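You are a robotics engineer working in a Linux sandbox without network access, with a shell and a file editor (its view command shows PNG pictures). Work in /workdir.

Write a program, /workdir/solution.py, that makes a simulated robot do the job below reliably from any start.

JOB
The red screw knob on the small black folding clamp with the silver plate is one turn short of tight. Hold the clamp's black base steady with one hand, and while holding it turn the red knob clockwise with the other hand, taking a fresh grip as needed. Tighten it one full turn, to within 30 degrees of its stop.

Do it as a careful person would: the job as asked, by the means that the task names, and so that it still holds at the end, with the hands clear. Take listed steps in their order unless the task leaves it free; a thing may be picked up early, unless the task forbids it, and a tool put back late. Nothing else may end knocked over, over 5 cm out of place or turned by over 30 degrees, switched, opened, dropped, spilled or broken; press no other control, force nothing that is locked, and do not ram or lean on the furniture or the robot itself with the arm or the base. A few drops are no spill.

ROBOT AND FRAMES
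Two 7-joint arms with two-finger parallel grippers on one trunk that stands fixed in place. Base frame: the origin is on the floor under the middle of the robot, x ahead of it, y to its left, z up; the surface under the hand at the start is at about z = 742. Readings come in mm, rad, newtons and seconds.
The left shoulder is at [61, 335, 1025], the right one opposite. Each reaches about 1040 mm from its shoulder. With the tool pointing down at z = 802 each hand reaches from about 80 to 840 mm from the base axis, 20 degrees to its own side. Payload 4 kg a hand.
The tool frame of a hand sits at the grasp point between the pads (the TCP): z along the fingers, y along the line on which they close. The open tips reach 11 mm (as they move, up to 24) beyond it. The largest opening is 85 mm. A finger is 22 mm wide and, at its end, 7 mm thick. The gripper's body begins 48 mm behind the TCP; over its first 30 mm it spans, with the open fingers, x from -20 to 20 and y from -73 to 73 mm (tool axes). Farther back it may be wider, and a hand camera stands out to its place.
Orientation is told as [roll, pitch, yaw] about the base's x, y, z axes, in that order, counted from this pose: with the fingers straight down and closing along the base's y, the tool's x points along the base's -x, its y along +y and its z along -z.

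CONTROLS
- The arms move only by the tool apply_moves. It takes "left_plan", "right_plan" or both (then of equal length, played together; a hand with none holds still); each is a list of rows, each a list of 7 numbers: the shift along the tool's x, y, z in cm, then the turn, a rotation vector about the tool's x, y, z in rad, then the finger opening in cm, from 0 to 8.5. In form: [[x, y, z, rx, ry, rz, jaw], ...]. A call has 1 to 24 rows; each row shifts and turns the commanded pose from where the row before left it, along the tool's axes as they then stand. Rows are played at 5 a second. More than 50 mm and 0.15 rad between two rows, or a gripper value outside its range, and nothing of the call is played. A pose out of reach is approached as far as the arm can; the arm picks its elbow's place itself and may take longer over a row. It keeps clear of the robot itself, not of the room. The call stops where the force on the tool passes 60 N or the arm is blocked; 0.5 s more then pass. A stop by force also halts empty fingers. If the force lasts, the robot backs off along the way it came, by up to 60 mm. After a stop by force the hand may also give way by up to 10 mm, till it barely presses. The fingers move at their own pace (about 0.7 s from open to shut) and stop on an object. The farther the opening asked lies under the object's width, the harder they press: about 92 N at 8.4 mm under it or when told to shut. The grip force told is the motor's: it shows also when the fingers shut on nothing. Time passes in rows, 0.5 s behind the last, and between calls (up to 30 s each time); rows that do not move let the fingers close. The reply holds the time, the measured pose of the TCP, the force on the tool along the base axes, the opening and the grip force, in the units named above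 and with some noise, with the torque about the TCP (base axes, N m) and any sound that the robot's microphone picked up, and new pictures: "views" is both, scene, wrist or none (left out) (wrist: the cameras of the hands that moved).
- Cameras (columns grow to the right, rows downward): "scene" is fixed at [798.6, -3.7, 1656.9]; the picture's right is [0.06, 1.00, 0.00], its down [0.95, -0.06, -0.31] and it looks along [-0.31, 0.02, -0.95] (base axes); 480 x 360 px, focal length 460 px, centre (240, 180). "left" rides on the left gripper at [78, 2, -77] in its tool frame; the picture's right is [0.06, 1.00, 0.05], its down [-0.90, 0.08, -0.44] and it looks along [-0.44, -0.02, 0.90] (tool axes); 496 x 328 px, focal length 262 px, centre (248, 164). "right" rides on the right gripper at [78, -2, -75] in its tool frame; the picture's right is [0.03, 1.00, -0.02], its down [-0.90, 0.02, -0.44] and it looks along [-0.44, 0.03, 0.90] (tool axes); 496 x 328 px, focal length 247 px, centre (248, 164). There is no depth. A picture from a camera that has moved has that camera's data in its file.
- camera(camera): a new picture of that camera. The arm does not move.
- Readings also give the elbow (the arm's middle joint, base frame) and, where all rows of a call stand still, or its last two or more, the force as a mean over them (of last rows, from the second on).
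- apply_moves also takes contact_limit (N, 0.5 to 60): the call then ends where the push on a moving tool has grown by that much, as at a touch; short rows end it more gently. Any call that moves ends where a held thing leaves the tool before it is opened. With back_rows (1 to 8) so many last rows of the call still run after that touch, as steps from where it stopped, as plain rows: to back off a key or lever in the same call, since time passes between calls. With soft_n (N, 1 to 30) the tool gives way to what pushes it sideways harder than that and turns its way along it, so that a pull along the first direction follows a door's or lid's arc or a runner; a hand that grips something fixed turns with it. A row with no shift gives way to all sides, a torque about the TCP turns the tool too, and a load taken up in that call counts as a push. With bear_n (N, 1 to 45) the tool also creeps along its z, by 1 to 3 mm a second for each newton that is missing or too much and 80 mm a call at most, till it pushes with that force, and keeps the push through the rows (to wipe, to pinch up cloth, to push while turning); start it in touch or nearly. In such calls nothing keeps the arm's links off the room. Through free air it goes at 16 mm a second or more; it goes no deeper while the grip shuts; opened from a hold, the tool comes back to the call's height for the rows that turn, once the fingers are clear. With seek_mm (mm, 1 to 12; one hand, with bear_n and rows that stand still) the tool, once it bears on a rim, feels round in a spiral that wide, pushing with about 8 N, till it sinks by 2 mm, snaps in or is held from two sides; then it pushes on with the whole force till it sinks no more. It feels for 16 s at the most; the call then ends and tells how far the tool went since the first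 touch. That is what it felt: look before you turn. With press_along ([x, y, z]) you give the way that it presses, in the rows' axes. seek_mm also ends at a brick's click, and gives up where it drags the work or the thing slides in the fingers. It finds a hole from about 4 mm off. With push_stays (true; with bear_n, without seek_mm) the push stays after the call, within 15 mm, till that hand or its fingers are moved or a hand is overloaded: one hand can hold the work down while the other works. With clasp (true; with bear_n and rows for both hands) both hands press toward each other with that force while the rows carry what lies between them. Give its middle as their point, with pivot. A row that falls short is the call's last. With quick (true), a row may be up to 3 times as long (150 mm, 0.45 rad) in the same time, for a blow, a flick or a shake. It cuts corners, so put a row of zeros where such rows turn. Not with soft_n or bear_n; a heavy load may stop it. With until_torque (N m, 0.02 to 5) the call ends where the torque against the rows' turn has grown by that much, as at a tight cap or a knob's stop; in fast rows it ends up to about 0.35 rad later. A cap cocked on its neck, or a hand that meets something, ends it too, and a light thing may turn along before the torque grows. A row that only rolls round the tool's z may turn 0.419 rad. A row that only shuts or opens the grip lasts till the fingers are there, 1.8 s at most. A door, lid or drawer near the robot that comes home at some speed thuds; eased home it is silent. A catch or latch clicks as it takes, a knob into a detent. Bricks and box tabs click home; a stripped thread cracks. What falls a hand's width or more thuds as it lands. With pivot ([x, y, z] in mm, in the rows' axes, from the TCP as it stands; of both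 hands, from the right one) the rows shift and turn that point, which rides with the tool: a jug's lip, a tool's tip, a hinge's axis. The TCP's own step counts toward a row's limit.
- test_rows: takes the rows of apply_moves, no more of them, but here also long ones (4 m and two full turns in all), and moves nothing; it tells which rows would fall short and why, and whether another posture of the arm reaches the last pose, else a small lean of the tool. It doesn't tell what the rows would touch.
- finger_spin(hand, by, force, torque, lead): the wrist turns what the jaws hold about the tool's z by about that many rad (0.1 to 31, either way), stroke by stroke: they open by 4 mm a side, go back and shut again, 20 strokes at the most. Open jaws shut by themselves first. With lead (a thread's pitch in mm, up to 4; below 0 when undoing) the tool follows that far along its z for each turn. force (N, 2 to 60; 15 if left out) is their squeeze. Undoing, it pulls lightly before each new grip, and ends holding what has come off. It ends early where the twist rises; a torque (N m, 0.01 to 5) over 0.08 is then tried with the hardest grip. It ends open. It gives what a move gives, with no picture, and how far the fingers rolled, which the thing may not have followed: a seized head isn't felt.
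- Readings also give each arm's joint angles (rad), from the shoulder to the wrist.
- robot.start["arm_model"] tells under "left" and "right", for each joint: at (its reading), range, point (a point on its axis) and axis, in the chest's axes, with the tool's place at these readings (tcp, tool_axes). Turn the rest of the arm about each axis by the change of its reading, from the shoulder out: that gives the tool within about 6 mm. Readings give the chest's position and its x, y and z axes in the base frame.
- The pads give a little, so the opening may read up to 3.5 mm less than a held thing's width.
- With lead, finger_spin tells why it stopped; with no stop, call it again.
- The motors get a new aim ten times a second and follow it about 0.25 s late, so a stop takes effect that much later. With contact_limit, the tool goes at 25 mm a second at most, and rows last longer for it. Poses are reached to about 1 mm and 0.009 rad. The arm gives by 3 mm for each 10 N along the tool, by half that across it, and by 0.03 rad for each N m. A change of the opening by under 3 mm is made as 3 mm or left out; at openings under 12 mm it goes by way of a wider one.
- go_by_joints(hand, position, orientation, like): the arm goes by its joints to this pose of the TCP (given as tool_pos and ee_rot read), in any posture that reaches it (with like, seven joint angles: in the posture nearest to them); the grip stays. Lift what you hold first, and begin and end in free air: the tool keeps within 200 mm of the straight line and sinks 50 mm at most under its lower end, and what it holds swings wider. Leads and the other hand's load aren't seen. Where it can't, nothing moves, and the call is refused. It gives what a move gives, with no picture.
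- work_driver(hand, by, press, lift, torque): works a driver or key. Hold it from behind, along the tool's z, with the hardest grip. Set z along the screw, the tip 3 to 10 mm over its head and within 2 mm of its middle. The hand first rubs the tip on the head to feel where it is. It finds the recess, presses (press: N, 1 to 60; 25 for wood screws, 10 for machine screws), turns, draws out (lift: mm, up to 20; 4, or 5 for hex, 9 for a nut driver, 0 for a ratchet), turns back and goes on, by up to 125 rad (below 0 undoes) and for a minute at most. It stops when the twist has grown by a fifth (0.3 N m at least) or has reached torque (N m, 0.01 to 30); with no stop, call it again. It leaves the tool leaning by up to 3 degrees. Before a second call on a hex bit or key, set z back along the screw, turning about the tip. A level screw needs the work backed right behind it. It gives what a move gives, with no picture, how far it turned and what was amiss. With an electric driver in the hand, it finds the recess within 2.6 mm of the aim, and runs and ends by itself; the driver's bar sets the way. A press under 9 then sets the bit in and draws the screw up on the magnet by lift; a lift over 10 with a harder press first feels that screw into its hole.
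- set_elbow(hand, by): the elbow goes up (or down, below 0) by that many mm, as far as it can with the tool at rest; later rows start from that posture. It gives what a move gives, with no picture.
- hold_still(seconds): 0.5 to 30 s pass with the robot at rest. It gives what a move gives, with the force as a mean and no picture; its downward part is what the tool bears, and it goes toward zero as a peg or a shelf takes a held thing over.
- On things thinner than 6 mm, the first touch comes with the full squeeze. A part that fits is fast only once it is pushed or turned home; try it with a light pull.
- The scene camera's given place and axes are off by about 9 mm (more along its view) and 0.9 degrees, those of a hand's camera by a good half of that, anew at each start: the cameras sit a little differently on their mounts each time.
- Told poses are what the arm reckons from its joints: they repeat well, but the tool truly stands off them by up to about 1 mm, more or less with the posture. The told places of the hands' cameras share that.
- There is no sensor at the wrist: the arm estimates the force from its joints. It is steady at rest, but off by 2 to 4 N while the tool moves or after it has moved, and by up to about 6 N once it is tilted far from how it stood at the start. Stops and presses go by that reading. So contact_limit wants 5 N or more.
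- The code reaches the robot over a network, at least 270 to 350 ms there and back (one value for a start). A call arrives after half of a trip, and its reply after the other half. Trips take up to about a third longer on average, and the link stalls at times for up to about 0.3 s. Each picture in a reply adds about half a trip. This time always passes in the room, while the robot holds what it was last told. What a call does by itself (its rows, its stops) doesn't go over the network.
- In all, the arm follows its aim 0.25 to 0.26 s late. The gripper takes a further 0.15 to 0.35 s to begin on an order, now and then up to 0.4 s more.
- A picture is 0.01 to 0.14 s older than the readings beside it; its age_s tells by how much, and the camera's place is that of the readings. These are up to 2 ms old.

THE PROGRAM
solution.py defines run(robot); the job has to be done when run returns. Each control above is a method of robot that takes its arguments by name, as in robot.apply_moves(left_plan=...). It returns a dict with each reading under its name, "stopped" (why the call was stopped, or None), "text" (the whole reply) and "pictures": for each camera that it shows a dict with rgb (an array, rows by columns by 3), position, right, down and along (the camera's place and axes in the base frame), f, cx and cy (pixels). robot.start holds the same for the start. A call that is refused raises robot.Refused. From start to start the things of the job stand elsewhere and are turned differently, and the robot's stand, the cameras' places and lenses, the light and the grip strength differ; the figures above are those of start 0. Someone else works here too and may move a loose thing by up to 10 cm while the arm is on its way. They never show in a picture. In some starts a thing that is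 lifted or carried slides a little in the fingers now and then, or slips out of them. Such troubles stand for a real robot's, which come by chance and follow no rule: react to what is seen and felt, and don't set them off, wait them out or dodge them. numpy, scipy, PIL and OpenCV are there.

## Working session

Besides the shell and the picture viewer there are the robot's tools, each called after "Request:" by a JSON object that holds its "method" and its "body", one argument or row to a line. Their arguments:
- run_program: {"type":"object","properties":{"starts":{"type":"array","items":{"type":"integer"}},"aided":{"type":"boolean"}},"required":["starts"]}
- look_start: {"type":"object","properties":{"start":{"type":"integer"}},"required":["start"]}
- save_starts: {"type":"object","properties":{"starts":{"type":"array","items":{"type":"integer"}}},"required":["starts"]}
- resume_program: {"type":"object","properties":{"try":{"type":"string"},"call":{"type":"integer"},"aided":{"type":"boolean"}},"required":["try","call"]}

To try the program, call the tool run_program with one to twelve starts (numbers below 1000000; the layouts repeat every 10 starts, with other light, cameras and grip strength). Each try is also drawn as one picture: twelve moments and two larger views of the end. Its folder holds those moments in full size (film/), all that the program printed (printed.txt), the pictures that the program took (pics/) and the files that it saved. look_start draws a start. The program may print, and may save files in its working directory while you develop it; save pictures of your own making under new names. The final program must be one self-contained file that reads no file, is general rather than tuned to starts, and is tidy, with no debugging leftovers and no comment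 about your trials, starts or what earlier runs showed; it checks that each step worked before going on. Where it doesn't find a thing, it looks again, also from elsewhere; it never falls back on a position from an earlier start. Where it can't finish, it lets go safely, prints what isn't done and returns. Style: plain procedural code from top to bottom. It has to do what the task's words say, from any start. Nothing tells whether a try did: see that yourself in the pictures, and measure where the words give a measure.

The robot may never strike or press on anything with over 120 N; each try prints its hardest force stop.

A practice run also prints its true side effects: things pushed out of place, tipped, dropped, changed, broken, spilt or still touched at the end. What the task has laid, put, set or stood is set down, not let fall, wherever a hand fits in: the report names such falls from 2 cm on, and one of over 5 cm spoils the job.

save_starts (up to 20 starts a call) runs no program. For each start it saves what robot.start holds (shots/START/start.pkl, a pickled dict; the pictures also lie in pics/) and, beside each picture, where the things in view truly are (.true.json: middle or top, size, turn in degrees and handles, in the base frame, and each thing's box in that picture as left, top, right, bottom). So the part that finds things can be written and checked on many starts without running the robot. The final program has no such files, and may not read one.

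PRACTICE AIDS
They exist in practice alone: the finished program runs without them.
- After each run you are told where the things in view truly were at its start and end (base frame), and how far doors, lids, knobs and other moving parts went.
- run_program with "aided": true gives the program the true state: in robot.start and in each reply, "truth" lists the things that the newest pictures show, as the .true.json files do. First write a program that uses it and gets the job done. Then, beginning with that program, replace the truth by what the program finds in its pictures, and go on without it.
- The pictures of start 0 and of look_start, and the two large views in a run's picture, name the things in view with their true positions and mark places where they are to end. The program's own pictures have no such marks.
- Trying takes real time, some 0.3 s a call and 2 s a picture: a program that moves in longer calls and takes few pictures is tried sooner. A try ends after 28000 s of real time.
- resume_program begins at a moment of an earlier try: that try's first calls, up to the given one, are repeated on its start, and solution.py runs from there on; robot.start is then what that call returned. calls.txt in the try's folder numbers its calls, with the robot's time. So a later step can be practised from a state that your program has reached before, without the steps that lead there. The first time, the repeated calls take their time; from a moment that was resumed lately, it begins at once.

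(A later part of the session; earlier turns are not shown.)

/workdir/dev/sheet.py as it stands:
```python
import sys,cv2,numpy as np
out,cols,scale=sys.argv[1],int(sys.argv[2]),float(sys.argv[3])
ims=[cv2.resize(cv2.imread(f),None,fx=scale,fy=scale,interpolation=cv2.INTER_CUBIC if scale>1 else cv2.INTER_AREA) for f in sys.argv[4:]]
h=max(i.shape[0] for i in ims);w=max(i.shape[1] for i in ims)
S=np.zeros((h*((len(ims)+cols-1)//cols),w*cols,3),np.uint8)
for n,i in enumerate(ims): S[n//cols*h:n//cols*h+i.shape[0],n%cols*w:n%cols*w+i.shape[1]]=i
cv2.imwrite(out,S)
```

Request:
{"method": "run_program", "body": {
  "starts": [1100,1211,1322,1433,1544,1655,1766,1877,1988,2099]
}}

```text
start 1100: the program ran to its end; ended at 201 s after 103 calls; force stops 0; side effects: none; picture: runs/013_start1100/film.png
truly, at the start (base frame, mm): folding clamp middle [741.0, -25.0, 756.0], turned 72.0 degrees; folding clamp screw middle [721.0, -18.0, 775.0], turned to 720.0 degrees (shut 0.0, open 1080.0); water bottle cap middle [578.0, 14.0, 891.0], turned 67.0 degrees; water bottle middle [578.0, 14.0, 819.0], turned 67.0 degrees
truly, at the end (base frame, mm): folding clamp middle [745.0, -24.0, 756.0], turned 68.0 degrees; folding clamp screw middle [725.0, -16.0, 775.0], turned to 1079.2 degrees (shut 0.0, open 1080.0); water bottle cap middle [578.0, 14.0, 891.0], turned 67.0 degrees; water bottle middle [578.0, 14.0, 819.0], turned 67.0 degrees
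truly, parts that move: folding clamp screw turns from 0 (shut) to 1080 (open) degrees: 720 at the start, 720 to 1080 on the way, 1079.2 at the end; micro drill chuck turns from 0 (shut) to 360 (open) degrees: 0 at the start, 0 to 0 on the way, 0 at the end; folding clamp plate slides from 0 (shut) to 3 (open) mm: 1.9 at the start, 1.9 to 2.9 on the way, 2.9 at the end; micro drill switch slides from 0 (shut) to 14 (open) mm: -0 at the start, -0 to -0 on the way, -0 at the end; curved tweezers leg turns from 0 (shut) to 3 (open) degrees: -0 at the start, -0 to -0 on the way, -0 at the end
Done: the knob came to its stop after 365 degrees.

start 1211: the program ran to its end; ended at 179 s after 96 calls; force stops 0; side effects: none; picture: runs/013_start1211/film.png
truly, at the start (base frame, mm): folding clamp middle [701.0, -78.0, 812.0], turned -27.0 degrees; folding clamp screw middle [711.0, -57.0, 832.0], turned to 720.0 degrees (shut 0.0, open 1080.0); water bottle cap middle [607.0, -235.0, 958.0], turned -168.0 degrees; water bottle middle [607.0, -235.0, 879.0], turned -168.0 degrees; folding clamp plate middle [710.0, -58.0, 812.0], slid to 2.1 (shut 0.0, open 3.0); pin vice middle [726.0, -290.0, 801.0], turned 7.0 degrees; pliers middle [706.0, -365.0, 805.0], turned -7.0 degrees; pencil middle [784.0, 168.0, 803.0], turned -43.0 degrees
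truly, at the end (base frame, mm): folding clamp middle [702.0, -77.0, 812.0], turned -27.0 degrees; folding clamp screw middle [713.0, -56.0, 832.0], turned to 1079.0 degrees (shut 0.0, open 1080.0); water bottle cap middle [607.0, -235.0, 958.0], turned -168.0 degrees; water bottle middle [607.0, -235.0, 879.0], turned -168.0 degrees; pin vice middle [726.0, -290.0, 801.0], turned 7.0 degrees; folding clamp plate middle [712.0, -57.0, 811.0], slid to 3.2 (shut 0.0, open 3.0); pliers middle [706.0, -365.0, 805.0], turned -7.0 degrees; micro drill chuck middle [770.0, -213.0, 809.0], turned to -0.0 degrees (shut 0.0, open 360.0); pencil middle [784.0, 168.0, 803.0], turned -43.0 degrees; micro drill switch middle [825.0, -200.0, 825.0], slid to -0.0 (shut 0.0, open 15.0)
truly, parts that move: folding clamp screw turns from 0 (shut) to 1080 (open) degrees: 720 at the start, 720 to 1079.1 on the way, 1079 at the end; folding clamp plate slides from 0 (shut) to 3 (open) mm: 2.1 at the start, 2.1 to 3.2 on the way, 3.2 at the end; micro drill chuck turns from 0 (shut) to 360 (open) degrees: -0 at the start, -0 to -0 on the way, -0 at the end; micro drill switch slides from 0 (shut) to 15 (open) mm: -0 at the start, -0 to -0 on the way, -0 at the end; curved tweezers leg turns from 0 (shut) to 3 (open) degrees: -0 at the start, -0 to -0 on the way, -0 at the end
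Done: the knob came to its stop after 369 degrees.

start 1322: the program ran to its end; ended at 194 s after 104 calls; force stops 0; side effects: none; picture: runs/013_start1322/film.png
truly, at the start (base frame, mm): folding clamp middle [688.0, 3.0, 823.0], turned -114.0 degrees; folding clamp screw middle [709.0, -6.0, 843.0], turned to 720.0 degrees (shut 0.0, open 1080.0); water bottle cap middle [586.0, -162.0, 970.0], turned -11.0 degrees; water bottle middle [586.0, -162.0, 891.0], turned -11.0 degrees
truly, at the end (base frame, mm): folding clamp middle [687.0, 6.0, 823.0], turned -117.0 degrees; folding clamp screw middle [708.0, -5.0, 843.0], turned to 1078.9 degrees (shut 0.0, open 1080.0); water bottle cap middle [586.0, -162.0, 970.0], turned -11.0 degrees; water bottle middle [586.0, -162.0, 891.0], turned -11.0 degrees
truly, parts that move: folding clamp screw turns from 0 (shut) to 1080 (open) degrees: 720 at the start, 720 to 1079 on the way, 1078.9 at the end; micro drill chuck turns from 0 (shut) to 360 (open) degrees: -0 at the start, -0 to -0 on the way, -0 at the end; folding clamp plate slides from 0 (shut) to 3 (open) mm: 2.1 at the start, 2.1 to 3.2 on the way, 3.2 at the end; curved tweezers leg turns from 0 (shut) to 3 (open) degrees: -0 at the start, -0 to -0 on the way, -0 at the end; micro drill switch slides from 0 (shut) to 15 (open) mm: 0 at the start, 0 to 0 on the way, 0 at the end
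Done: the knob came to its stop after 366 degrees.

start 1433: the program ran to its end; ended at 202 s after 104 calls; force stops 0; side effects: none; picture: runs/013_start1433/film.png
truly, at the start (base frame, mm): folding clamp middle [675.0, -176.0, 817.0], turned -111.0 degrees; folding clamp screw middle [696.0, -185.0, 837.0], turned to 720.0 degrees (shut 0.0, open 1080.0); water bottle cap middle [603.0, 43.0, 964.0], turned 18.0 degrees; water bottle middle [603.0, 43.0, 885.0], turned 18.0 degrees; pencil middle [788.0, 150.0, 808.0], turned -40.0 degrees; folding clamp plate middle [696.0, -184.0, 818.0], slid to 2.1 (shut 0.0, open 3.0); micro drill chuck middle [762.0, -143.0, 814.0], turned to -0.0 degrees (shut 0.0, open 360.0)
truly, at the end (base frame, mm): folding clamp middle [674.0, -177.0, 817.0], turned -113.0 degrees; folding clamp screw middle [696.0, -186.0, 837.0], turned to 1078.4 degrees (shut 0.0, open 1080.0); water bottle cap middle [603.0, 43.0, 964.0], turned 18.0 degrees; water bottle middle [603.0, 43.0, 885.0], turned 18.0 degrees; folding clamp plate middle [695.0, -185.0, 817.0], slid to 3.2 (shut 0.0, open 3.0)
truly, parts that move: folding clamp screw turns from 0 (shut) to 1080 (open) degrees: 720 at the start, 718.8 to 1078.4 on the way, 1078.4 at the end; folding clamp plate slides from 0 (shut) to 3 (open) mm: 2.1 at the start, 2.1 to 3.2 on the way, 3.2 at the end; micro drill chuck turns from 0 (shut) to 360 (open) degrees: -0 at the start, -0 to -0 on the way, -0 at the end; micro drill switch slides from 0 (shut) to 15 (open) mm: 0 at the start, 0 to 0 on the way, 0 at the end
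Done: the knob came to its stop after 367 degrees.

start 1544: the program ran to its end; ended at 227 s after 120 calls; force stops 0; side effects: none; picture: runs/013_start1544/film.png
truly, at the start (base frame, mm): folding clamp middle [668.0, -17.0, 741.0], turned 16.0 degrees; folding clamp screw middle [662.0, 3.0, 760.0], turned to 720.0 degrees (shut 0.0, open 1080.0); water bottle cap middle [623.0, -212.0, 867.0], turned -104.0 degrees; water bottle middle [623.0, -212.0, 799.0], turned -104.0 degrees; pencil middle [728.0, 156.0, 733.0], turned -41.0 degrees; folding clamp plate middle [662.0, 2.0, 742.0], slid to 1.9 (shut 0.0, open 3.0); curved tweezers leg middle [815.0, 204.0, 734.0], turned to -0.0 degrees (shut 0.0, open 3.0); skylight deckhouse middle [774.0, 364.0, 744.0], turned -97.0 degrees; glue bottle cap middle [879.0, 73.0, 796.0], turned -108.0 degrees; micro drill chuck middle [716.0, -170.0, 738.0], turned to -0.0 degrees (shut 0.0, open 360.0)
truly, at the end (base frame, mm): folding clamp middle [618.0, -16.0, 741.0], turned 12.0 degrees; folding clamp screw middle [613.0, 5.0, 760.0], turned to 1079.2 degrees (shut 0.0, open 1080.0); water bottle cap middle [623.0, -212.0, 867.0], turned -104.0 degrees; water bottle middle [623.0, -212.0, 799.0], turned -104.0 degrees; folding clamp plate middle [613.0, 4.0, 741.0], slid to 2.9 (shut 0.0, open 3.0); micro drill chuck middle [716.0, -170.0, 738.0], turned to -0.0 degrees (shut 0.0, open 360.0); pencil middle [728.0, 156.0, 733.0], turned -41.0 degrees; pin vice middle [724.0, -237.0, 731.0], turned 18.0 degrees; micro drill switch middle [765.0, -155.0, 754.0], slid to -0.0 (shut 0.0, open 14.0); pliers middle [711.0, -310.0, 734.0], turned 1.0 degrees; cordless micro drill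 middle [771.0, -154.0, 738.0], turned -73.0 degrees
truly, parts that move: folding clamp screw turns from 0 (shut) to 1080 (open) degrees: 720 at the start, 720 to 1079.2 on the way, 1079.2 at the end; folding clamp plate slides from 0 (shut) to 3 (open) mm: 1.9 at the start, 1.9 to 2.9 on the way, 2.9 at the end; curved tweezers leg turns from 0 (shut) to 3 (open) degrees: -0 at the start, -0 to -0 on the way, -0 at the end; micro drill chuck turns from 0 (shut) to 360 (open) degrees: -0 at the start, -0 to -0 on the way, -0 at the end; micro drill switch slides from 0 (shut) to 14 (open) mm: -0 at the start, -0 to -0 on the way, -0 at the end
Backed off: the pictures disagree about where the clamp is.
Done: the knob came to its stop after 360 degrees.

start 1655: the program ran to its end; ended at 212 s after 114 calls; force stops 0; side effects: none; picture: runs/013_start1655/film.png
truly, at the start (base frame, mm): folding clamp middle [694.0, -4.0, 842.0], turned 12.0 degrees; folding clamp screw middle [689.0, 20.0, 863.0], turned to 720.0 degrees (shut 0.0, open 1080.0); water bottle cap middle [609.0, -166.0, 992.0], turned -90.0 degrees; water bottle middle [609.0, -166.0, 911.0], turned -90.0 degrees
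truly, at the end (base frame, mm): folding clamp middle [619.0, 14.0, 842.0], turned 9.0 degrees; folding clamp screw middle [615.0, 37.0, 863.0], turned to 1079.9 degrees (shut 0.0, open 1080.0); water bottle cap middle [609.0, -166.0, 992.0], turned -90.0 degrees; water bottle middle [609.0, -166.0, 911.0], turned -90.0 degrees; folding clamp plate middle [615.0, 36.0, 842.0], slid to 3.2 (shut 0.0, open 3.0); pin vice middle [750.0, -211.0, 831.0], turned -2.0 degrees
truly, parts that move: folding clamp screw turns from 0 (shut) to 1080 (open) degrees: 720 at the start, 720 to 1080 on the way, 1079.9 at the end; folding clamp plate slides from 0 (shut) to 3 (open) mm: 2.2 at the start, 2.2 to 3.2 on the way, 3.2 at the end; micro drill chuck turns from 0 (shut) to 360 (open) degrees: 0 at the start, 0 to 0 on the way, 0 at the end; micro drill switch slides from 0 (shut) to 15 (open) mm: 0 at the start, 0 to 0 on the way, 0 at the end; curved tweezers leg turns from 0 (shut) to 3 (open) degrees: -0 at the start, -0 to -0 on the way, -0 at the end
Backed off: the clamp is out of sight.
Done: the knob came to its stop after 358 degrees.

start 1766: the program ran to its end; ended at 197 s after 102 calls; force stops 0; side effects: none; picture: runs/013_start1766/film.png
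truly, at the start (base frame, mm): folding clamp middle [723.0, -91.0, 721.0], turned 113.0 degrees; folding clamp screw middle [704.0, -99.0, 738.0], turned to 720.0 degrees (shut 0.0, open 1080.0); water bottle cap middle [559.0, -140.0, 846.0], turned 47.0 degrees; water bottle middle [559.0, -140.0, 778.0], turned 47.0 degrees; pliers middle [696.0, -343.0, 714.0], turned -7.0 degrees; pin vice middle [672.0, -253.0, 711.0], turned -25.0 degrees; sanding stick middle [685.0, -426.0, 709.0], turned -7.0 degrees; sanding stick middle [674.0, -470.0, 709.0], turned -3.0 degrees; micro drill chuck middle [709.0, -218.0, 718.0], turned to -0.0 degrees (shut 0.0, open 360.0)
truly, at the end (base frame, mm): folding clamp middle [723.0, -91.0, 721.0], turned 114.0 degrees; folding clamp screw middle [704.0, -100.0, 738.0], turned to 1080.0 degrees (shut 0.0, open 1080.0); water bottle cap middle [559.0, -140.0, 846.0], turned 47.0 degrees; water bottle middle [559.0, -140.0, 778.0], turned 47.0 degrees; pin vice middle [672.0, -253.0, 711.0], turned -25.0 degrees
truly, parts that move: folding clamp screw turns from 0 (shut) to 1080 (open) degrees: 720 at the start, 720 to 1080 on the way, 1080 at the end; micro drill chuck turns from 0 (shut) to 360 (open) degrees: -0 at the start, -0 to -0 on the way, -0 at the end; folding clamp plate slides from 0 (shut) to 3 (open) mm: 1.9 at the start, 1.9 to 2.8 on the way, 2.8 at the end; curved tweezers leg turns from 0 (shut) to 3 (open) degrees: -0 at the start, -0 to -0 on the way, -0 at the end; micro drill switch slides from 0 (shut) to 13 (open) mm: -0 at the start, -0 to -0 on the way, -0 at the end
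Done: the knob came to its stop after 358 degrees.

start 1877: the program ran to its end; ended at 211 s after 104 calls; force stops 0; side effects: none; picture: runs/013_start1877/film.png
truly, at the start (base frame, mm): folding clamp middle [728.0, -99.0, 793.0], turned 81.0 degrees; folding clamp screw middle [706.0, -96.0, 813.0], turned to 720.0 degrees (shut 0.0, open 1080.0); water bottle cap middle [583.0, -107.0, 936.0], turned 41.0 degrees; water bottle middle [583.0, -107.0, 859.0], turned 41.0 degrees; pin vice middle [639.0, -307.0, 782.0], turned 38.0 degrees; pliers middle [639.0, -375.0, 786.0], turned 7.0 degrees; micro drill chuck middle [670.0, -244.0, 790.0], turned to -0.0 degrees (shut 0.0, open 360.0)
truly, at the end (base frame, mm): folding clamp middle [732.0, -97.0, 793.0], turned 77.0 degrees; folding clamp screw middle [710.0, -92.0, 813.0], turned to 1077.9 degrees (shut 0.0, open 1080.0); water bottle cap middle [583.0, -107.0, 936.0], turned 41.0 degrees; water bottle middle [583.0, -107.0, 859.0], turned 41.0 degrees; pin vice middle [639.0, -307.0, 782.0], turned 38.0 degrees; micro drill chuck middle [670.0, -244.0, 790.0], turned to -0.0 degrees (shut 0.0, open 360.0); micro drill switch middle [722.0, -224.0, 806.0], slid to -0.0 (shut 0.0, open 14.0); pliers middle [639.0, -375.0, 786.0], turned 7.0 degrees
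truly, parts that move: folding clamp screw turns from 0 (shut) to 1080 (open) degrees: 720 at the start, 719.8 to 1078 on the way, 1077.9 at the end; micro drill chuck turns from 0 (shut) to 360 (open) degrees: -0 at the start, -0 to -0 on the way, -0 at the end; micro drill switch slides from 0 (shut) to 14 (open) mm: -0 at the start, -0 to -0 on the way, -0 at the end; folding clamp plate slides from 0 (shut) to 3 (open) mm: 2.1 at the start, 2.1 to 3.1 on the way, 3.1 at the end
Done: the knob came to its stop after 368 degrees.

start 1988: the program ran to its end; ended at 210 s after 113 calls; force stops 0; side effects: none; picture: runs/013_start1988/film.png
truly, at the start (base frame, mm): folding clamp middle [694.0, -39.0, 816.0], turned -48.0 degrees; folding clamp screw middle [712.0, -24.0, 835.0], turned to 720.0 degrees (shut 0.0, open 1080.0); water bottle cap middle [581.0, 169.0, 961.0], turned 109.0 degrees; water bottle middle [581.0, 169.0, 883.0], turned 109.0 degrees; micro drill chuck middle [719.0, -209.0, 812.0], turned to -0.0 degrees (shut 0.0, open 360.0)
truly, at the end (base frame, mm): folding clamp middle [696.0, -39.0, 816.0], turned -50.0 degrees; folding clamp screw middle [714.0, -24.0, 835.0], turned to 1078.3 degrees (shut 0.0, open 1080.0); water bottle cap middle [581.0, 169.0, 961.0], turned 109.0 degrees; water bottle middle [581.0, 169.0, 883.0], turned 109.0 degrees; micro drill chuck middle [719.0, -209.0, 812.0], turned to -0.0 degrees (shut 0.0, open 360.0)
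truly, parts that move: folding clamp screw turns from 0 (shut) to 1080 (open) degrees: 720 at the start, 719.9 to 1080 on the way, 1078.3 at the end; micro drill chuck turns from 0 (shut) to 360 (open) degrees: -0 at the start, -0 to -0 on the way, -0 at the end; micro drill switch slides from 0 (shut) to 15 (open) mm: 0 at the start, 0 to 0 on the way, 0 at the end; folding clamp plate slides from 0 (shut) to 3 (open) mm: 2.1 at the start, 2.1 to 3.1 on the way, 3.1 at the end; curved tweezers leg turns from 0 (shut) to 3 (open) degrees: -0 at the start, -0 to -0 on the way, -0 at the end
Done: the knob came to its stop after 361 degrees.

start 2099: the program ran to its end; ended at 200 s after 108 calls; force stops 0; side effects: none; picture: runs/013_start2099/film.png
truly, at the start (base frame, mm): folding clamp middle [774.0, -25.0, 819.0], turned -123.0 degrees; folding clamp screw middle [794.0, -37.0, 838.0], turned to 720.0 degrees (shut 0.0, open 1080.0); water bottle cap middle [583.0, 28.0, 964.0], turned 156.0 degrees; water bottle middle [583.0, 28.0, 886.0], turned 156.0 degrees
truly, at the end (base frame, mm): folding clamp middle [772.0, -24.0, 819.0], turned -127.0 degrees; folding clamp screw middle [791.0, -38.0, 838.0], turned to 1078.3 degrees (shut 0.0, open 1080.0); water bottle cap middle [583.0, 28.0, 964.0], turned 156.0 degrees; water bottle middle [583.0, 28.0, 886.0], turned 156.0 degrees; micro drill chuck middle [713.0, -173.0, 815.0], turned to -0.0 degrees (shut 0.0, open 360.0)
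truly, parts that move: folding clamp screw turns from 0 (shut) to 1080 (open) degrees: 720 at the start, 719.9 to 1078.3 on the way, 1078.3 at the end; micro drill chuck turns from 0 (shut) to 360 (open) degrees: -0 at the start, -0 to -0 on the way, -0 at the end; folding clamp plate slides from 0 (shut) to 3 (open) mm: 2.1 at the start, 2.1 to 3.1 on the way, 3.1 at the end; curved tweezers leg turns from 0 (shut) to 3 (open) degrees: -0 at the start, -0 to -0 on the way, -0 at the end; micro drill switch slides from 0 (shut) to 15 (open) mm: 0 at the start, 0 to 0 on the way, 0 at the end
Done: the knob came to its stop after 367 degrees.
```

```bash
cd /workdir && ls runs/013_start1100 runs/013_start1100/film; fs=""; for d in runs/013_*; do fs="$fs $(ls $d/pics/*.png | tail -4 | head -1)"; done; python dev/sheet.py dev/hold.png 3 1 $fs; echo $fs
```

```text
runs/013_start1100:
calls.txt
film
film.png
pics
printed.txt
solution.py

runs/013_start1100/film:
00_0s.png
01_15s.png
02_30s.png
03_49s.png
04_61s.png
05_81s.png
06_91s.png
07_112s.png
08_128s.png
09_153s.png
10_171s.png
11_201s.png
runs/013_start1100/pics/099_left.png runs/013_start1211/pics/090_left.png runs/013_start1322/pics/099_right.png runs/013_start1433/pics/101_right.png runs/013_start1544/pics/115_left.png runs/013_start1655/pics/110_left.png runs/013_start1766/pics/095_right.png runs/013_start1877/pics/100_left.png runs/013_start1988/pics/107_left.png runs/013_start2099/pics/103_right.png
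```

View /workdir/dev/hold.png

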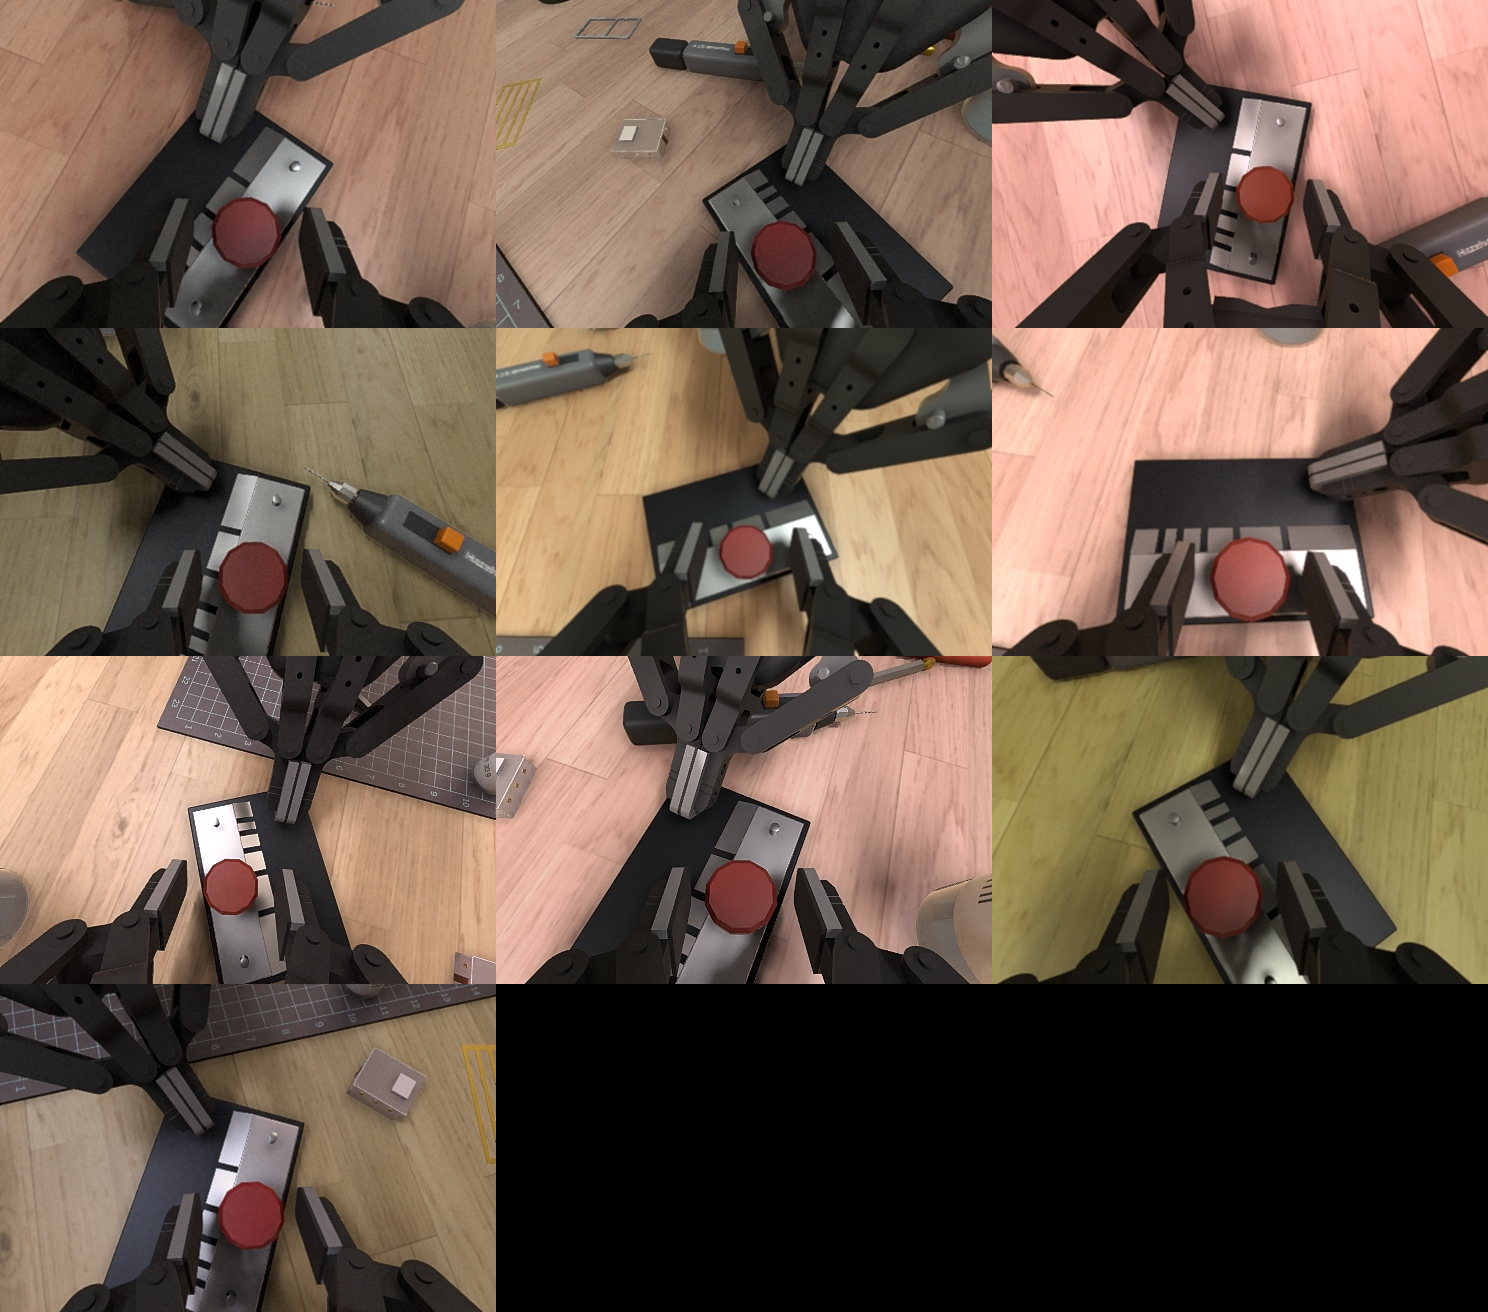

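Request:
{"method": "run_program", "body": {
  "starts": [30010,31121,32232,33343,34454,35565,36676,37787,38898,39909,40007,41110]
}}

```text
start 30010: the program ran to its end; ended at 198 s after 108 calls; force stops 0; side effects: none; picture: runs/014_start30010/film.png
truly, at the start (base frame, mm): folding clamp middle [741.0, -25.0, 756.0], turned 72.0 degrees; folding clamp screw middle [721.0, -18.0, 775.0], turned to 720.0 degrees (shut 0.0, open 1080.0); water bottle cap middle [578.0, 14.0, 891.0], turned 67.0 degrees; water bottle middle [578.0, 14.0, 819.0], turned 67.0 degrees; pliers middle [740.0, -285.0, 749.0], turned -18.0 degrees; micro drill chuck middle [739.0, -159.0, 753.0], turned to 0.0 degrees (shut 0.0, open 360.0); sanding stick middle [704.0, -400.0, 745.0], turned -10.0 degrees; pin vice middle [795.0, -230.0, 746.0], turned -3.0 degrees; folding clamp plate middle [721.0, -19.0, 757.0], slid to 1.9 (shut 0.0, open 3.0); cordless micro drill middle [796.0, -148.0, 753.0], turned -79.0 degrees; sanding stick middle [776.0, -353.0, 745.0], turned -2.0 degrees
truly, at the end (base frame, mm): folding clamp middle [742.0, -23.0, 756.0], turned 71.0 degrees; folding clamp screw middle [722.0, -17.0, 775.0], turned to 1079.0 degrees (shut 0.0, open 1080.0); water bottle cap middle [578.0, 14.0, 891.0], turned 67.0 degrees; water bottle middle [578.0, 14.0, 819.0], turned 67.0 degrees; micro drill chuck middle [739.0, -159.0, 753.0], turned to 0.0 degrees (shut 0.0, open 360.0); pliers middle [740.0, -285.0, 749.0], turned -18.0 degrees; folding clamp plate middle [723.0, -17.0, 756.0], slid to 2.9 (shut 0.0, open 3.0)
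truly, parts that move: folding clamp screw turns from 0 (shut) to 1080 (open) degrees: 720 at the start, 720 to 1079 on the way, 1079 at the end; micro drill chuck turns from 0 (shut) to 360 (open) degrees: 0 at the start, 0 to 0 on the way, 0 at the end; folding clamp plate slides from 0 (shut) to 3 (open) mm: 1.9 at the start, 1.9 to 2.9 on the way, 2.9 at the end; micro drill switch slides from 0 (shut) to 14 (open) mm: -0 at the start, -0 to -0 on the way, -0 at the end; curved tweezers leg turns from 0 (shut) to 3 (open) degrees: -0 at the start, -0 to -0 on the way, -0 at the end
Done: the knob came to its stop after 362 degrees.

start 31121: the program ran to its end; ended at 203 s after 108 calls; force stops 0; side effects: none; picture: runs/014_start31121/film.png
truly, at the start (base frame, mm): folding clamp middle [701.0, -78.0, 812.0], turned -27.0 degrees; folding clamp screw middle [711.0, -57.0, 832.0], turned to 720.0 degrees (shut 0.0, open 1080.0); water bottle cap middle [607.0, -235.0, 958.0], turned -168.0 degrees; water bottle middle [607.0, -235.0, 879.0], turned -168.0 degrees; pliers middle [706.0, -365.0, 805.0], turned -7.0 degrees; pin vice middle [726.0, -290.0, 801.0], turned 7.0 degrees; sanding stick middle [694.0, -473.0, 799.0], turned -14.0 degrees; sanding stick middle [721.0, -436.0, 799.0], turned -15.0 degrees; micro drill chuck middle [770.0, -213.0, 809.0], turned to -0.0 degrees (shut 0.0, open 360.0); folding clamp plate middle [710.0, -58.0, 812.0], slid to 2.1 (shut 0.0, open 3.0)
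truly, at the end (base frame, mm): folding clamp middle [704.0, -75.0, 812.0], turned -29.0 degrees; folding clamp screw middle [715.0, -55.0, 832.0], turned to 1079.2 degrees (shut 0.0, open 1080.0); water bottle cap middle [607.0, -235.0, 958.0], turned -168.0 degrees; water bottle middle [607.0, -235.0, 879.0], turned -168.0 degrees; pin vice middle [726.0, -290.0, 801.0], turned 7.0 degrees; pliers middle [706.0, -365.0, 805.0], turned -7.0 degrees
truly, parts that move: folding clamp screw turns from 0 (shut) to 1080 (open) degrees: 720 at the start, 720 to 1080 on the way, 1079.2 at the end; micro drill chuck turns from 0 (shut) to 360 (open) degrees: -0 at the start, -0 to -0 on the way, -0 at the end; folding clamp plate slides from 0 (shut) to 3 (open) mm: 2.1 at the start, 2.1 to 3.2 on the way, 3.2 at the end; micro drill switch slides from 0 (shut) to 15 (open) mm: -0 at the start, -0 to -0 on the way, -0 at the end; curved tweezers leg turns from 0 (shut) to 3 (open) degrees: -0 at the start, -0 to -0 on the way, -0 at the end
Done: the knob came to its stop after 361 degrees.

start 32232: the program ran to its end; ended at 187 s after 100 calls; force stops 0; side effects: none; picture: runs/014_start32232/film.png
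truly, at the start (base frame, mm): folding clamp middle [688.0, 3.0, 823.0], turned -114.0 degrees; folding clamp screw middle [709.0, -6.0, 843.0], turned to 720.0 degrees (shut 0.0, open 1080.0); water bottle cap middle [586.0, -162.0, 970.0], turned -11.0 degrees; water bottle middle [586.0, -162.0, 891.0], turned -11.0 degrees; pin vice middle [741.0, -180.0, 811.0], turned 36.0 degrees
truly, at the end (base frame, mm): folding clamp middle [688.0, 4.0, 823.0], turned -115.0 degrees; folding clamp screw middle [709.0, -6.0, 843.0], turned to 1080.0 degrees (shut 0.0, open 1080.0); water bottle cap middle [586.0, -162.0, 970.0], turned -11.0 degrees; water bottle middle [586.0, -162.0, 891.0], turned -11.0 degrees
truly, parts that move: folding clamp screw turns from 0 (shut) to 1080 (open) degrees: 720 at the start, 720 to 1080 on the way, 1080 at the end; folding clamp plate slides from 0 (shut) to 3 (open) mm: 2.1 at the start, 2.1 to 3.2 on the way, 3.2 at the end; micro drill chuck turns from 0 (shut) to 360 (open) degrees: -0 at the start, -0 to -0 on the way, -0 at the end; curved tweezers leg turns from 0 (shut) to 3 (open) degrees: -0 at the start, -0 to -0 on the way, -0 at the end; micro drill switch slides from 0 (shut) to 15 (open) mm: 0 at the start, 0 to 0 on the way, 0 at the end
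Done: the knob came to its stop after 360 degrees.

start 33343: the program ran to its end; ended at 185 s after 106 calls; force stops 0; side effects: none; picture: runs/014_start33343/film.png
truly, at the start (base frame, mm): folding clamp middle [675.0, -176.0, 817.0], turned -111.0 degrees; folding clamp screw middle [696.0, -185.0, 837.0], turned to 720.0 degrees (shut 0.0, open 1080.0); water bottle cap middle [603.0, 43.0, 964.0], turned 18.0 degrees; water bottle middle [603.0, 43.0, 885.0], turned 18.0 degrees; folding clamp plate middle [696.0, -184.0, 818.0], slid to 2.1 (shut 0.0, open 3.0); pencil middle [788.0, 150.0, 808.0], turned -40.0 degrees; micro drill chuck middle [762.0, -143.0, 814.0], turned to -0.0 degrees (shut 0.0, open 360.0); micro drill switch middle [805.0, -181.0, 831.0], slid to -0.0 (shut 0.0, open 15.0); cordless micro drill middle [809.0, -185.0, 814.0], turned -131.0 degrees; pin vice middle [740.0, -308.0, 806.0], turned -21.0 degrees; sanding stick middle [721.0, -449.0, 805.0], turned 7.0 degrees
truly, at the end (base frame, mm): folding clamp middle [670.0, -177.0, 817.0], turned -117.0 degrees; folding clamp screw middle [690.0, -188.0, 837.0], turned to 1079.0 degrees (shut 0.0, open 1080.0); water bottle cap middle [603.0, 43.0, 964.0], turned 18.0 degrees; water bottle middle [603.0, 43.0, 885.0], turned 18.0 degrees; folding clamp plate middle [690.0, -187.0, 817.0], slid to 3.2 (shut 0.0, open 3.0); pin vice middle [740.0, -308.0, 806.0], turned -21.0 degrees; micro drill chuck middle [762.0, -143.0, 814.0], turned to -0.0 degrees (shut 0.0, open 360.0); pencil middle [788.0, 150.0, 808.0], turned -40.0 degrees; micro drill switch middle [805.0, -181.0, 831.0], slid to -0.0 (shut 0.0, open 15.0); pliers middle [783.0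, -368.0, 810.0], turned 4.0 degrees; sanding stick middle [721.0, -449.0, 805.0], turned 7.0 degrees
truly, parts that move: folding clamp screw turns from 0 (shut) to 1080 (open) degrees: 720 at the start, 720 to 1079.6 on the way, 1079 at the end; folding clamp plate slides from 0 (shut) to 3 (open) mm: 2.1 at the start, 2.1 to 3.2 on the way, 3.2 at the end; micro drill chuck turns from 0 (shut) to 360 (open) degrees: -0 at the start, -0 to -0 on the way, -0 at the end; micro drill switch slides from 0 (shut) to 15 (open) mm: -0 at the start, -0 to -0 on the way, -0 at the end
Backed off: a hand could not take its viewpoint (it found no way there; nothing moved).
Done: the knob came to its stop after 366 degrees.

start 34454: the program ran to its end; ended at 230 s after 122 calls; force stops 0; side effects: none; picture: runs/014_start34454/film.png
truly, at the start (base frame, mm): folding clamp middle [668.0, -17.0, 741.0], turned 16.0 degrees; folding clamp screw middle [662.0, 3.0, 760.0], turned to 720.0 degrees (shut 0.0, open 1080.0); water bottle cap middle [623.0, -212.0, 867.0], turned -104.0 degrees; water bottle middle [623.0, -212.0, 799.0], turned -104.0 degrees; folding clamp plate middle [662.0, 2.0, 742.0], slid to 1.9 (shut 0.0, open 3.0); micro drill chuck middle [716.0, -170.0, 738.0], turned to -0.0 degrees (shut 0.0, open 360.0)
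truly, at the end (base frame, mm): folding clamp middle [604.0, -39.0, 741.0], turned 13.0 degrees; folding clamp screw middle [599.0, -19.0, 760.0], turned to 1080.0 degrees (shut 0.0, open 1080.0); water bottle cap middle [623.0, -212.0, 867.0], turned -104.0 degrees; water bottle middle [623.0, -212.0, 799.0], turned -104.0 degrees; folding clamp plate middle [599.0, -20.0, 741.0], slid to 2.9 (shut 0.0, open 3.0); micro drill chuck middle [716.0, -170.0, 738.0], turned to -0.0 degrees (shut 0.0, open 360.0); pencil middle [728.0, 156.0, 733.0], turned -41.0 degrees; pin vice middle [724.0, -237.0, 731.0], turned 18.0 degrees; micro drill switch middle [765.0, -155.0, 754.0], slid to -0.0 (shut 0.0, open 14.0); pliers middle [711.0, -310.0, 734.0], turned 1.0 degrees; cordless micro drill middle [771.0, -154.0, 738.0], turned -73.0 degrees
truly, parts that move: folding clamp screw turns from 0 (shut) to 1080 (open) degrees: 720 at the start, 720 to 1080 on the way, 1080 at the end; folding clamp plate slides from 0 (shut) to 3 (open) mm: 1.9 at the start, 1.9 to 2.9 on the way, 2.9 at the end; micro drill chuck turns from 0 (shut) to 360 (open) degrees: -0 at the start, -0 to -0 on the way, -0 at the end; micro drill switch slides from 0 (shut) to 14 (open) mm: -0 at the start, -0 to -0 on the way, -0 at the end; curved tweezers leg turns from 0 (shut) to 3 (open) degrees: -0 at the start, -0 to -0 on the way, -0 at the end
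Backed off: the pictures disagree about where the clamp is.
Done: the knob came to its stop after 360 degrees.

start 35565: the program ran to its end; ended at 191 s after 98 calls; force stops 0; side effects: none; picture: runs/014_start35565/film.png
truly, at the start (base frame, mm): folding clamp middle [694.0, -4.0, 842.0], turned 12.0 degrees; folding clamp screw middle [689.0, 20.0, 863.0], turned to 720.0 degrees (shut 0.0, open 1080.0); water bottle cap middle [609.0, -166.0, 992.0], turned -90.0 degrees; water bottle middle [609.0, -166.0, 911.0], turned -90.0 degrees
truly, at the end (base frame, mm): folding clamp middle [694.0, -5.0, 842.0], turned 13.0 degrees; folding clamp screw middle [689.0, 18.0, 863.0], turned to 1080.0 degrees (shut 0.0, open 1080.0); water bottle cap middle [609.0, -166.0, 992.0], turned -90.0 degrees; water bottle middle [609.0, -166.0, 911.0], turned -90.0 degrees; folding clamp plate middle [688.0, 17.0, 842.0], slid to 3.2 (shut 0.0, open 3.0)
truly, parts that move: folding clamp screw turns from 0 (shut) to 1080 (open) degrees: 720 at the start, 720 to 1080 on the way, 1080 at the end; folding clamp plate slides from 0 (shut) to 3 (open) mm: 2.2 at the start, 2.2 to 3.2 on the way, 3.2 at the end; micro drill switch slides from 0 (shut) to 15 (open) mm: 0 at the start, 0 to 0 on the way, 0 at the end; micro drill chuck turns from 0 (shut) to 360 (open) degrees: 0 at the start, 0 to 0 on the way, 0 at the end
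Done: the knob came to its stop after 359 degrees.

start 36676: the program ran to its end; ended at 202 s after 101 calls; force stops 0; side effects: none; picture: runs/014_start36676/film.png
truly, at the start (base frame, mm): folding clamp middle [723.0, -91.0, 721.0], turned 113.0 degrees; folding clamp screw middle [704.0, -99.0, 738.0], turned to 720.0 degrees (shut 0.0, open 1080.0); water bottle cap middle [559.0, -140.0, 846.0], turned 47.0 degrees; water bottle middle [559.0, -140.0, 778.0], turned 47.0 degrees; pin vice middle [672.0, -253.0, 711.0], turned -25.0 degrees; pliers middle [696.0, -343.0, 714.0], turned -7.0 degrees; pencil middle [736.0, 98.0, 713.0], turned -44.0 degrees
truly, at the end (base frame, mm): folding clamp middle [723.0, -92.0, 721.0], turned 113.0 degrees; folding clamp screw middle [704.0, -100.0, 738.0], turned to 1080.0 degrees (shut 0.0, open 1080.0); water bottle cap middle [559.0, -140.0, 846.0], turned 47.0 degrees; water bottle middle [559.0, -140.0, 778.0], turned 47.0 degrees; pin vice middle [672.0, -253.0, 711.0], turned -25.0 degrees; micro drill chuck middle [709.0, -218.0, 718.0], turned to -0.0 degrees (shut 0.0, open 360.0); pliers middle [696.0, -343.0, 714.0], turned -7.0 degrees
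truly, parts that move: folding clamp screw turns from 0 (shut) to 1080 (open) degrees: 720 at the start, 719.6 to 1080 on the way, 1080 at the end; micro drill chuck turns from 0 (shut) to 360 (open) degrees: -0 at the start, -0 to -0 on the way, -0 at the end; folding clamp plate slides from 0 (shut) to 3 (open) mm: 1.9 at the start, 1.9 to 2.8 on the way, 2.8 at the end; curved tweezers leg turns from 0 (shut) to 3 (open) degrees: -0 at the start, -0 to -0 on the way, -0 at the end; micro drill switch slides from 0 (shut) to 13 (open) mm: -0 at the start, -0 to -0 on the way, -0 at the end
Done: the knob came to its stop after 359 degrees.

start 37787: the program ran to its end; ended at 198 s after 102 calls; force stops 0; side effects: none; picture: runs/014_start37787/film.png
truly, at the start (base frame, mm): folding clamp middle [728.0, -99.0, 793.0], turned 81.0 degrees; folding clamp screw middle [706.0, -96.0, 813.0], turned to 720.0 degrees (shut 0.0, open 1080.0); water bottle cap middle [583.0, -107.0, 936.0], turned 41.0 degrees; water bottle middle [583.0, -107.0, 859.0], turned 41.0 degrees
truly, at the end (base frame, mm): folding clamp middle [735.0, -96.0, 793.0], turned 74.0 degrees; folding clamp screw middle [713.0, -90.0, 813.0], turned to 1079.3 degrees (shut 0.0, open 1080.0); water bottle cap middle [583.0, -107.0, 936.0], turned 41.0 degrees; water bottle middle [583.0, -107.0, 859.0], turned 41.0 degrees; micro drill chuck middle [670.0, -244.0, 790.0], turned to -0.0 degrees (shut 0.0, open 360.0); pin vice middle [639.0, -307.0, 782.0], turned 38.0 degrees; micro drill switch middle [722.0, -224.0, 806.0], slid to -0.0 (shut 0.0, open 14.0)
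truly, parts that move: folding clamp screw turns from 0 (shut) to 1080 (open) degrees: 720 at the start, 719.9 to 1080 on the way, 1079.3 at the end; micro drill chuck turns from 0 (shut) to 360 (open) degrees: -0 at the start, -0 to -0 on the way, -0 at the end; micro drill switch slides from 0 (shut) to 14 (open) mm: -0 at the start, -0 to -0 on the way, -0 at the end; folding clamp plate slides from 0 (shut) to 3 (open) mm: 2.1 at the start, 2.1 to 3.1 on the way, 3.1 at the end; curved tweezers leg turns from 0 (shut) to 3 (open) degrees: -0 at the start, -0 to -0 on the way, -0 at the end
Done: the knob came to its stop after 377 degrees.

start 38898: the program ran to its end; ended at 225 s after 120 calls; force stops 0; side effects: none; picture: runs/014_start38898/film.png
truly, at the start (base frame, mm): folding clamp middle [694.0, -39.0, 816.0], turned -48.0 degrees; folding clamp screw middle [712.0, -24.0, 835.0], turned to 720.0 degrees (shut 0.0, open 1080.0); water bottle cap middle [581.0, 169.0, 961.0], turned 109.0 degrees; water bottle middle [581.0, 169.0, 883.0], turned 109.0 degrees; micro drill chuck middle [719.0, -209.0, 812.0], turned to -0.0 degrees (shut 0.0, open 360.0); folding clamp plate middle [710.0, -24.0, 816.0], slid to 2.1 (shut 0.0, open 3.0); micro drill switch middle [769.0, -183.0, 829.0], slid to 0.0 (shut 0.0, open 15.0)
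truly, at the end (base frame, mm): folding clamp middle [615.0, -32.0, 816.0], turned -48.0 degrees; folding clamp screw middle [632.0, -17.0, 835.0], turned to 1077.8 degrees (shut 0.0, open 1080.0); water bottle cap middle [581.0, 169.0, 961.0], turned 109.0 degrees; water bottle middle [581.0, 169.0, 883.0], turned 109.0 degrees; folding clamp plate middle [631.0, -17.0, 815.0], slid to 3.1 (shut 0.0, open 3.0); micro drill chuck middle [719.0, -209.0, 812.0], turned to -0.0 degrees (shut 0.0, open 360.0); micro drill switch middle [769.0, -183.0, 829.0], slid to 0.0 (shut 0.0, open 15.0); cordless micro drill middle [774.0, -180.0, 812.0], turned -62.0 degrees
truly, parts that move: folding clamp screw turns from 0 (shut) to 1080 (open) degrees: 720 at the start, 719.8 to 1080 on the way, 1077.8 at the end; micro drill chuck turns from 0 (shut) to 360 (open) degrees: -0 at the start, -0 to -0 on the way, -0 at the end; folding clamp plate slides from 0 (shut) to 3 (open) mm: 2.1 at the start, 2.1 to 3.1 on the way, 3.1 at the end; micro drill switch slides from 0 (shut) to 15 (open) mm: 0 at the start, 0 to 0 on the way, 0 at the end; curved tweezers leg turns from 0 (shut) to 3 (open) degrees: -0 at the start, -0 to -0 on the way, -0 at the end
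Backed off: the pictures disagree about where the clamp is.
Done: the knob came to its stop after 367 degrees.

start 39909: the program ran to its end; ended at 198 s after 105 calls; force stops 0; side effects: none; picture: runs/014_start39909/film.png
truly, at the start (base frame, mm): folding clamp middle [774.0, -25.0, 819.0], turned -123.0 degrees; folding clamp screw middle [794.0, -37.0, 838.0], turned to 720.0 degrees (shut 0.0, open 1080.0); water bottle cap middle [583.0, 28.0, 964.0], turned 156.0 degrees; water bottle middle [583.0, 28.0, 886.0], turned 156.0 degrees
truly, at the end (base frame, mm): folding clamp middle [772.0, -24.0, 819.0], turned -127.0 degrees; folding clamp screw middle [791.0, -38.0, 838.0], turned to 1079.2 degrees (shut 0.0, open 1080.0); water bottle cap middle [583.0, 28.0, 964.0], turned 156.0 degrees; water bottle middle [583.0, 28.0, 886.0], turned 156.0 degrees; micro drill chuck middle [713.0, -173.0, 815.0], turned to -0.0 degrees (shut 0.0, open 360.0)
truly, parts that move: folding clamp screw turns from 0 (shut) to 1080 (open) degrees: 720 at the start, 720 to 1079.2 on the way, 1079.2 at the end; micro drill chuck turns from 0 (shut) to 360 (open) degrees: -0 at the start, -0 to -0 on the way, -0 at the end; folding clamp plate slides from 0 (shut) to 3 (open) mm: 2.1 at the start, 2.1 to 3.1 on the way, 3.1 at the end; curved tweezers leg turns from 0 (shut) to 3 (open) degrees: -0 at the start, -0 to -0 on the way, -0 at the end; micro drill switch slides from 0 (shut) to 15 (open) mm: 0 at the start, 0 to 0 on the way, 0 at the end
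Done: the knob came to its stop after 371 degrees.

start 40007: the program ran to its end; ended at 317 s after 173 calls; force stops 0; side effects: none; picture: runs/014_start40007/film.png
truly, at the start (base frame, mm): folding clamp middle [728.0, -99.0, 793.0], turned 81.0 degrees; folding clamp screw middle [706.0, -96.0, 813.0], turned to 720.0 degrees (shut 0.0, open 1080.0); water bottle cap middle [583.0, -107.0, 936.0], turned 41.0 degrees; water bottle middle [583.0, -107.0, 859.0], turned 41.0 degrees; pin vice middle [639.0, -307.0, 782.0], turned 38.0 degrees; pliers middle [639.0, -375.0, 786.0], turned 7.0 degrees
truly, at the end (base frame, mm): folding clamp middle [689.0, -95.0, 793.0], turned 78.0 degrees; folding clamp screw middle [667.0, -91.0, 813.0], turned to 1078.2 degrees (shut 0.0, open 1080.0); water bottle cap middle [583.0, -107.0, 936.0], turned 41.0 degrees; water bottle middle [583.0, -107.0, 859.0], turned 41.0 degrees; micro drill chuck middle [670.0, -244.0, 790.0], turned to -0.0 degrees (shut 0.0, open 360.0); pin vice middle [639.0, -307.0, 782.0], turned 38.0 degrees; micro drill switch middle [722.0, -224.0, 806.0], slid to -0.0 (shut 0.0, open 14.0); folding clamp plate middle [668.0, -91.0, 792.0], slid to 3.1 (shut 0.0, open 3.0); pliers middle [639.0, -375.0, 786.0], turned 7.0 degrees; cordless micro drill middle [728.0, -222.0, 790.0], turned -69.0 degrees
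truly, parts that move: folding clamp screw turns from 0 (shut) to 1080 (open) degrees: 720 at the start, 719.9 to 1078.9 on the way, 1078.2 at the end; micro drill chuck turns from 0 (shut) to 360 (open) degrees: -0 at the start, -0 to -0 on the way, -0 at the end; micro drill switch slides from 0 (shut) to 14 (open) mm: -0 at the start, -0 to -0 on the way, -0 at the end; folding clamp plate slides from 0 (shut) to 3 (open) mm: 2.1 at the start, 2.1 to 3.1 on the way, 3.1 at the end; curved tweezers leg turns from 0 (shut) to 3 (open) degrees: -0 at the start, -0 to -0 on the way, -0 at the end
Backed off: the pictures disagree about where the clamp is.
Done: the knob came to its stop after 368 degrees.

start 41110: the program ran to its end; ended at 332 s after 175 calls; force stops 0; side effects: none; picture: runs/014_start41110/film.png
truly, at the start (base frame, mm): folding clamp middle [741.0, -25.0, 756.0], turned 72.0 degrees; folding clamp screw middle [721.0, -18.0, 775.0], turned to 720.0 degrees (shut 0.0, open 1080.0); water bottle cap middle [578.0, 14.0, 891.0], turned 67.0 degrees; water bottle middle [578.0, 14.0, 819.0], turned 67.0 degrees; pliers middle [740.0, -285.0, 749.0], turned -18.0 degrees; micro drill chuck middle [739.0, -159.0, 753.0], turned to 0.0 degrees (shut 0.0, open 360.0); sanding stick middle [704.0, -400.0, 745.0], turned -10.0 degrees; pin vice middle [795.0, -230.0, 746.0], turned -3.0 degrees; sanding stick middle [776.0, -353.0, 745.0], turned -2.0 degrees
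truly, at the end (base frame, mm): folding clamp middle [660.0, -29.0, 756.0], turned 66.0 degrees; folding clamp screw middle [640.0, -20.0, 775.0], turned to 1078.5 degrees (shut 0.0, open 1080.0); water bottle cap middle [578.0, 14.0, 891.0], turned 67.0 degrees; water bottle middle [578.0, 14.0, 819.0], turned 67.0 degrees; folding clamp plate middle [641.0, -21.0, 756.0], slid to 2.9 (shut 0.0, open 3.0); micro drill chuck middle [739.0, -159.0, 753.0], turned to 0.0 degrees (shut 0.0, open 360.0); pliers middle [740.0, -285.0, 749.0], turned -18.0 degrees; sanding stick middle [704.0, -400.0, 745.0], turned -10.0 degrees; pin vice middle [795.0, -230.0, 746.0], turned -3.0 degrees
truly, parts that move: folding clamp screw turns from 0 (shut) to 1080 (open) degrees: 720 at the start, 719.8 to 1079.1 on the way, 1078.5 at the end; micro drill chuck turns from 0 (shut) to 360 (open) degrees: 0 at the start, 0 to 0 on the way, 0 at the end; folding clamp plate slides from 0 (shut) to 3 (open) mm: 1.9 at the start, 1.9 to 2.9 on the way, 2.9 at the end; curved tweezers leg turns from 0 (shut) to 3 (open) degrees: -0 at the start, -0 to -0 on the way, -0 at the end; micro drill switch slides from 0 (shut) to 14 (open) mm: -0 at the start, -0 to -0 on the way, -0 at the end
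Backed off: the pictures disagree about where the clamp is.
Done: the knob came to its stop after 361 degrees.
```

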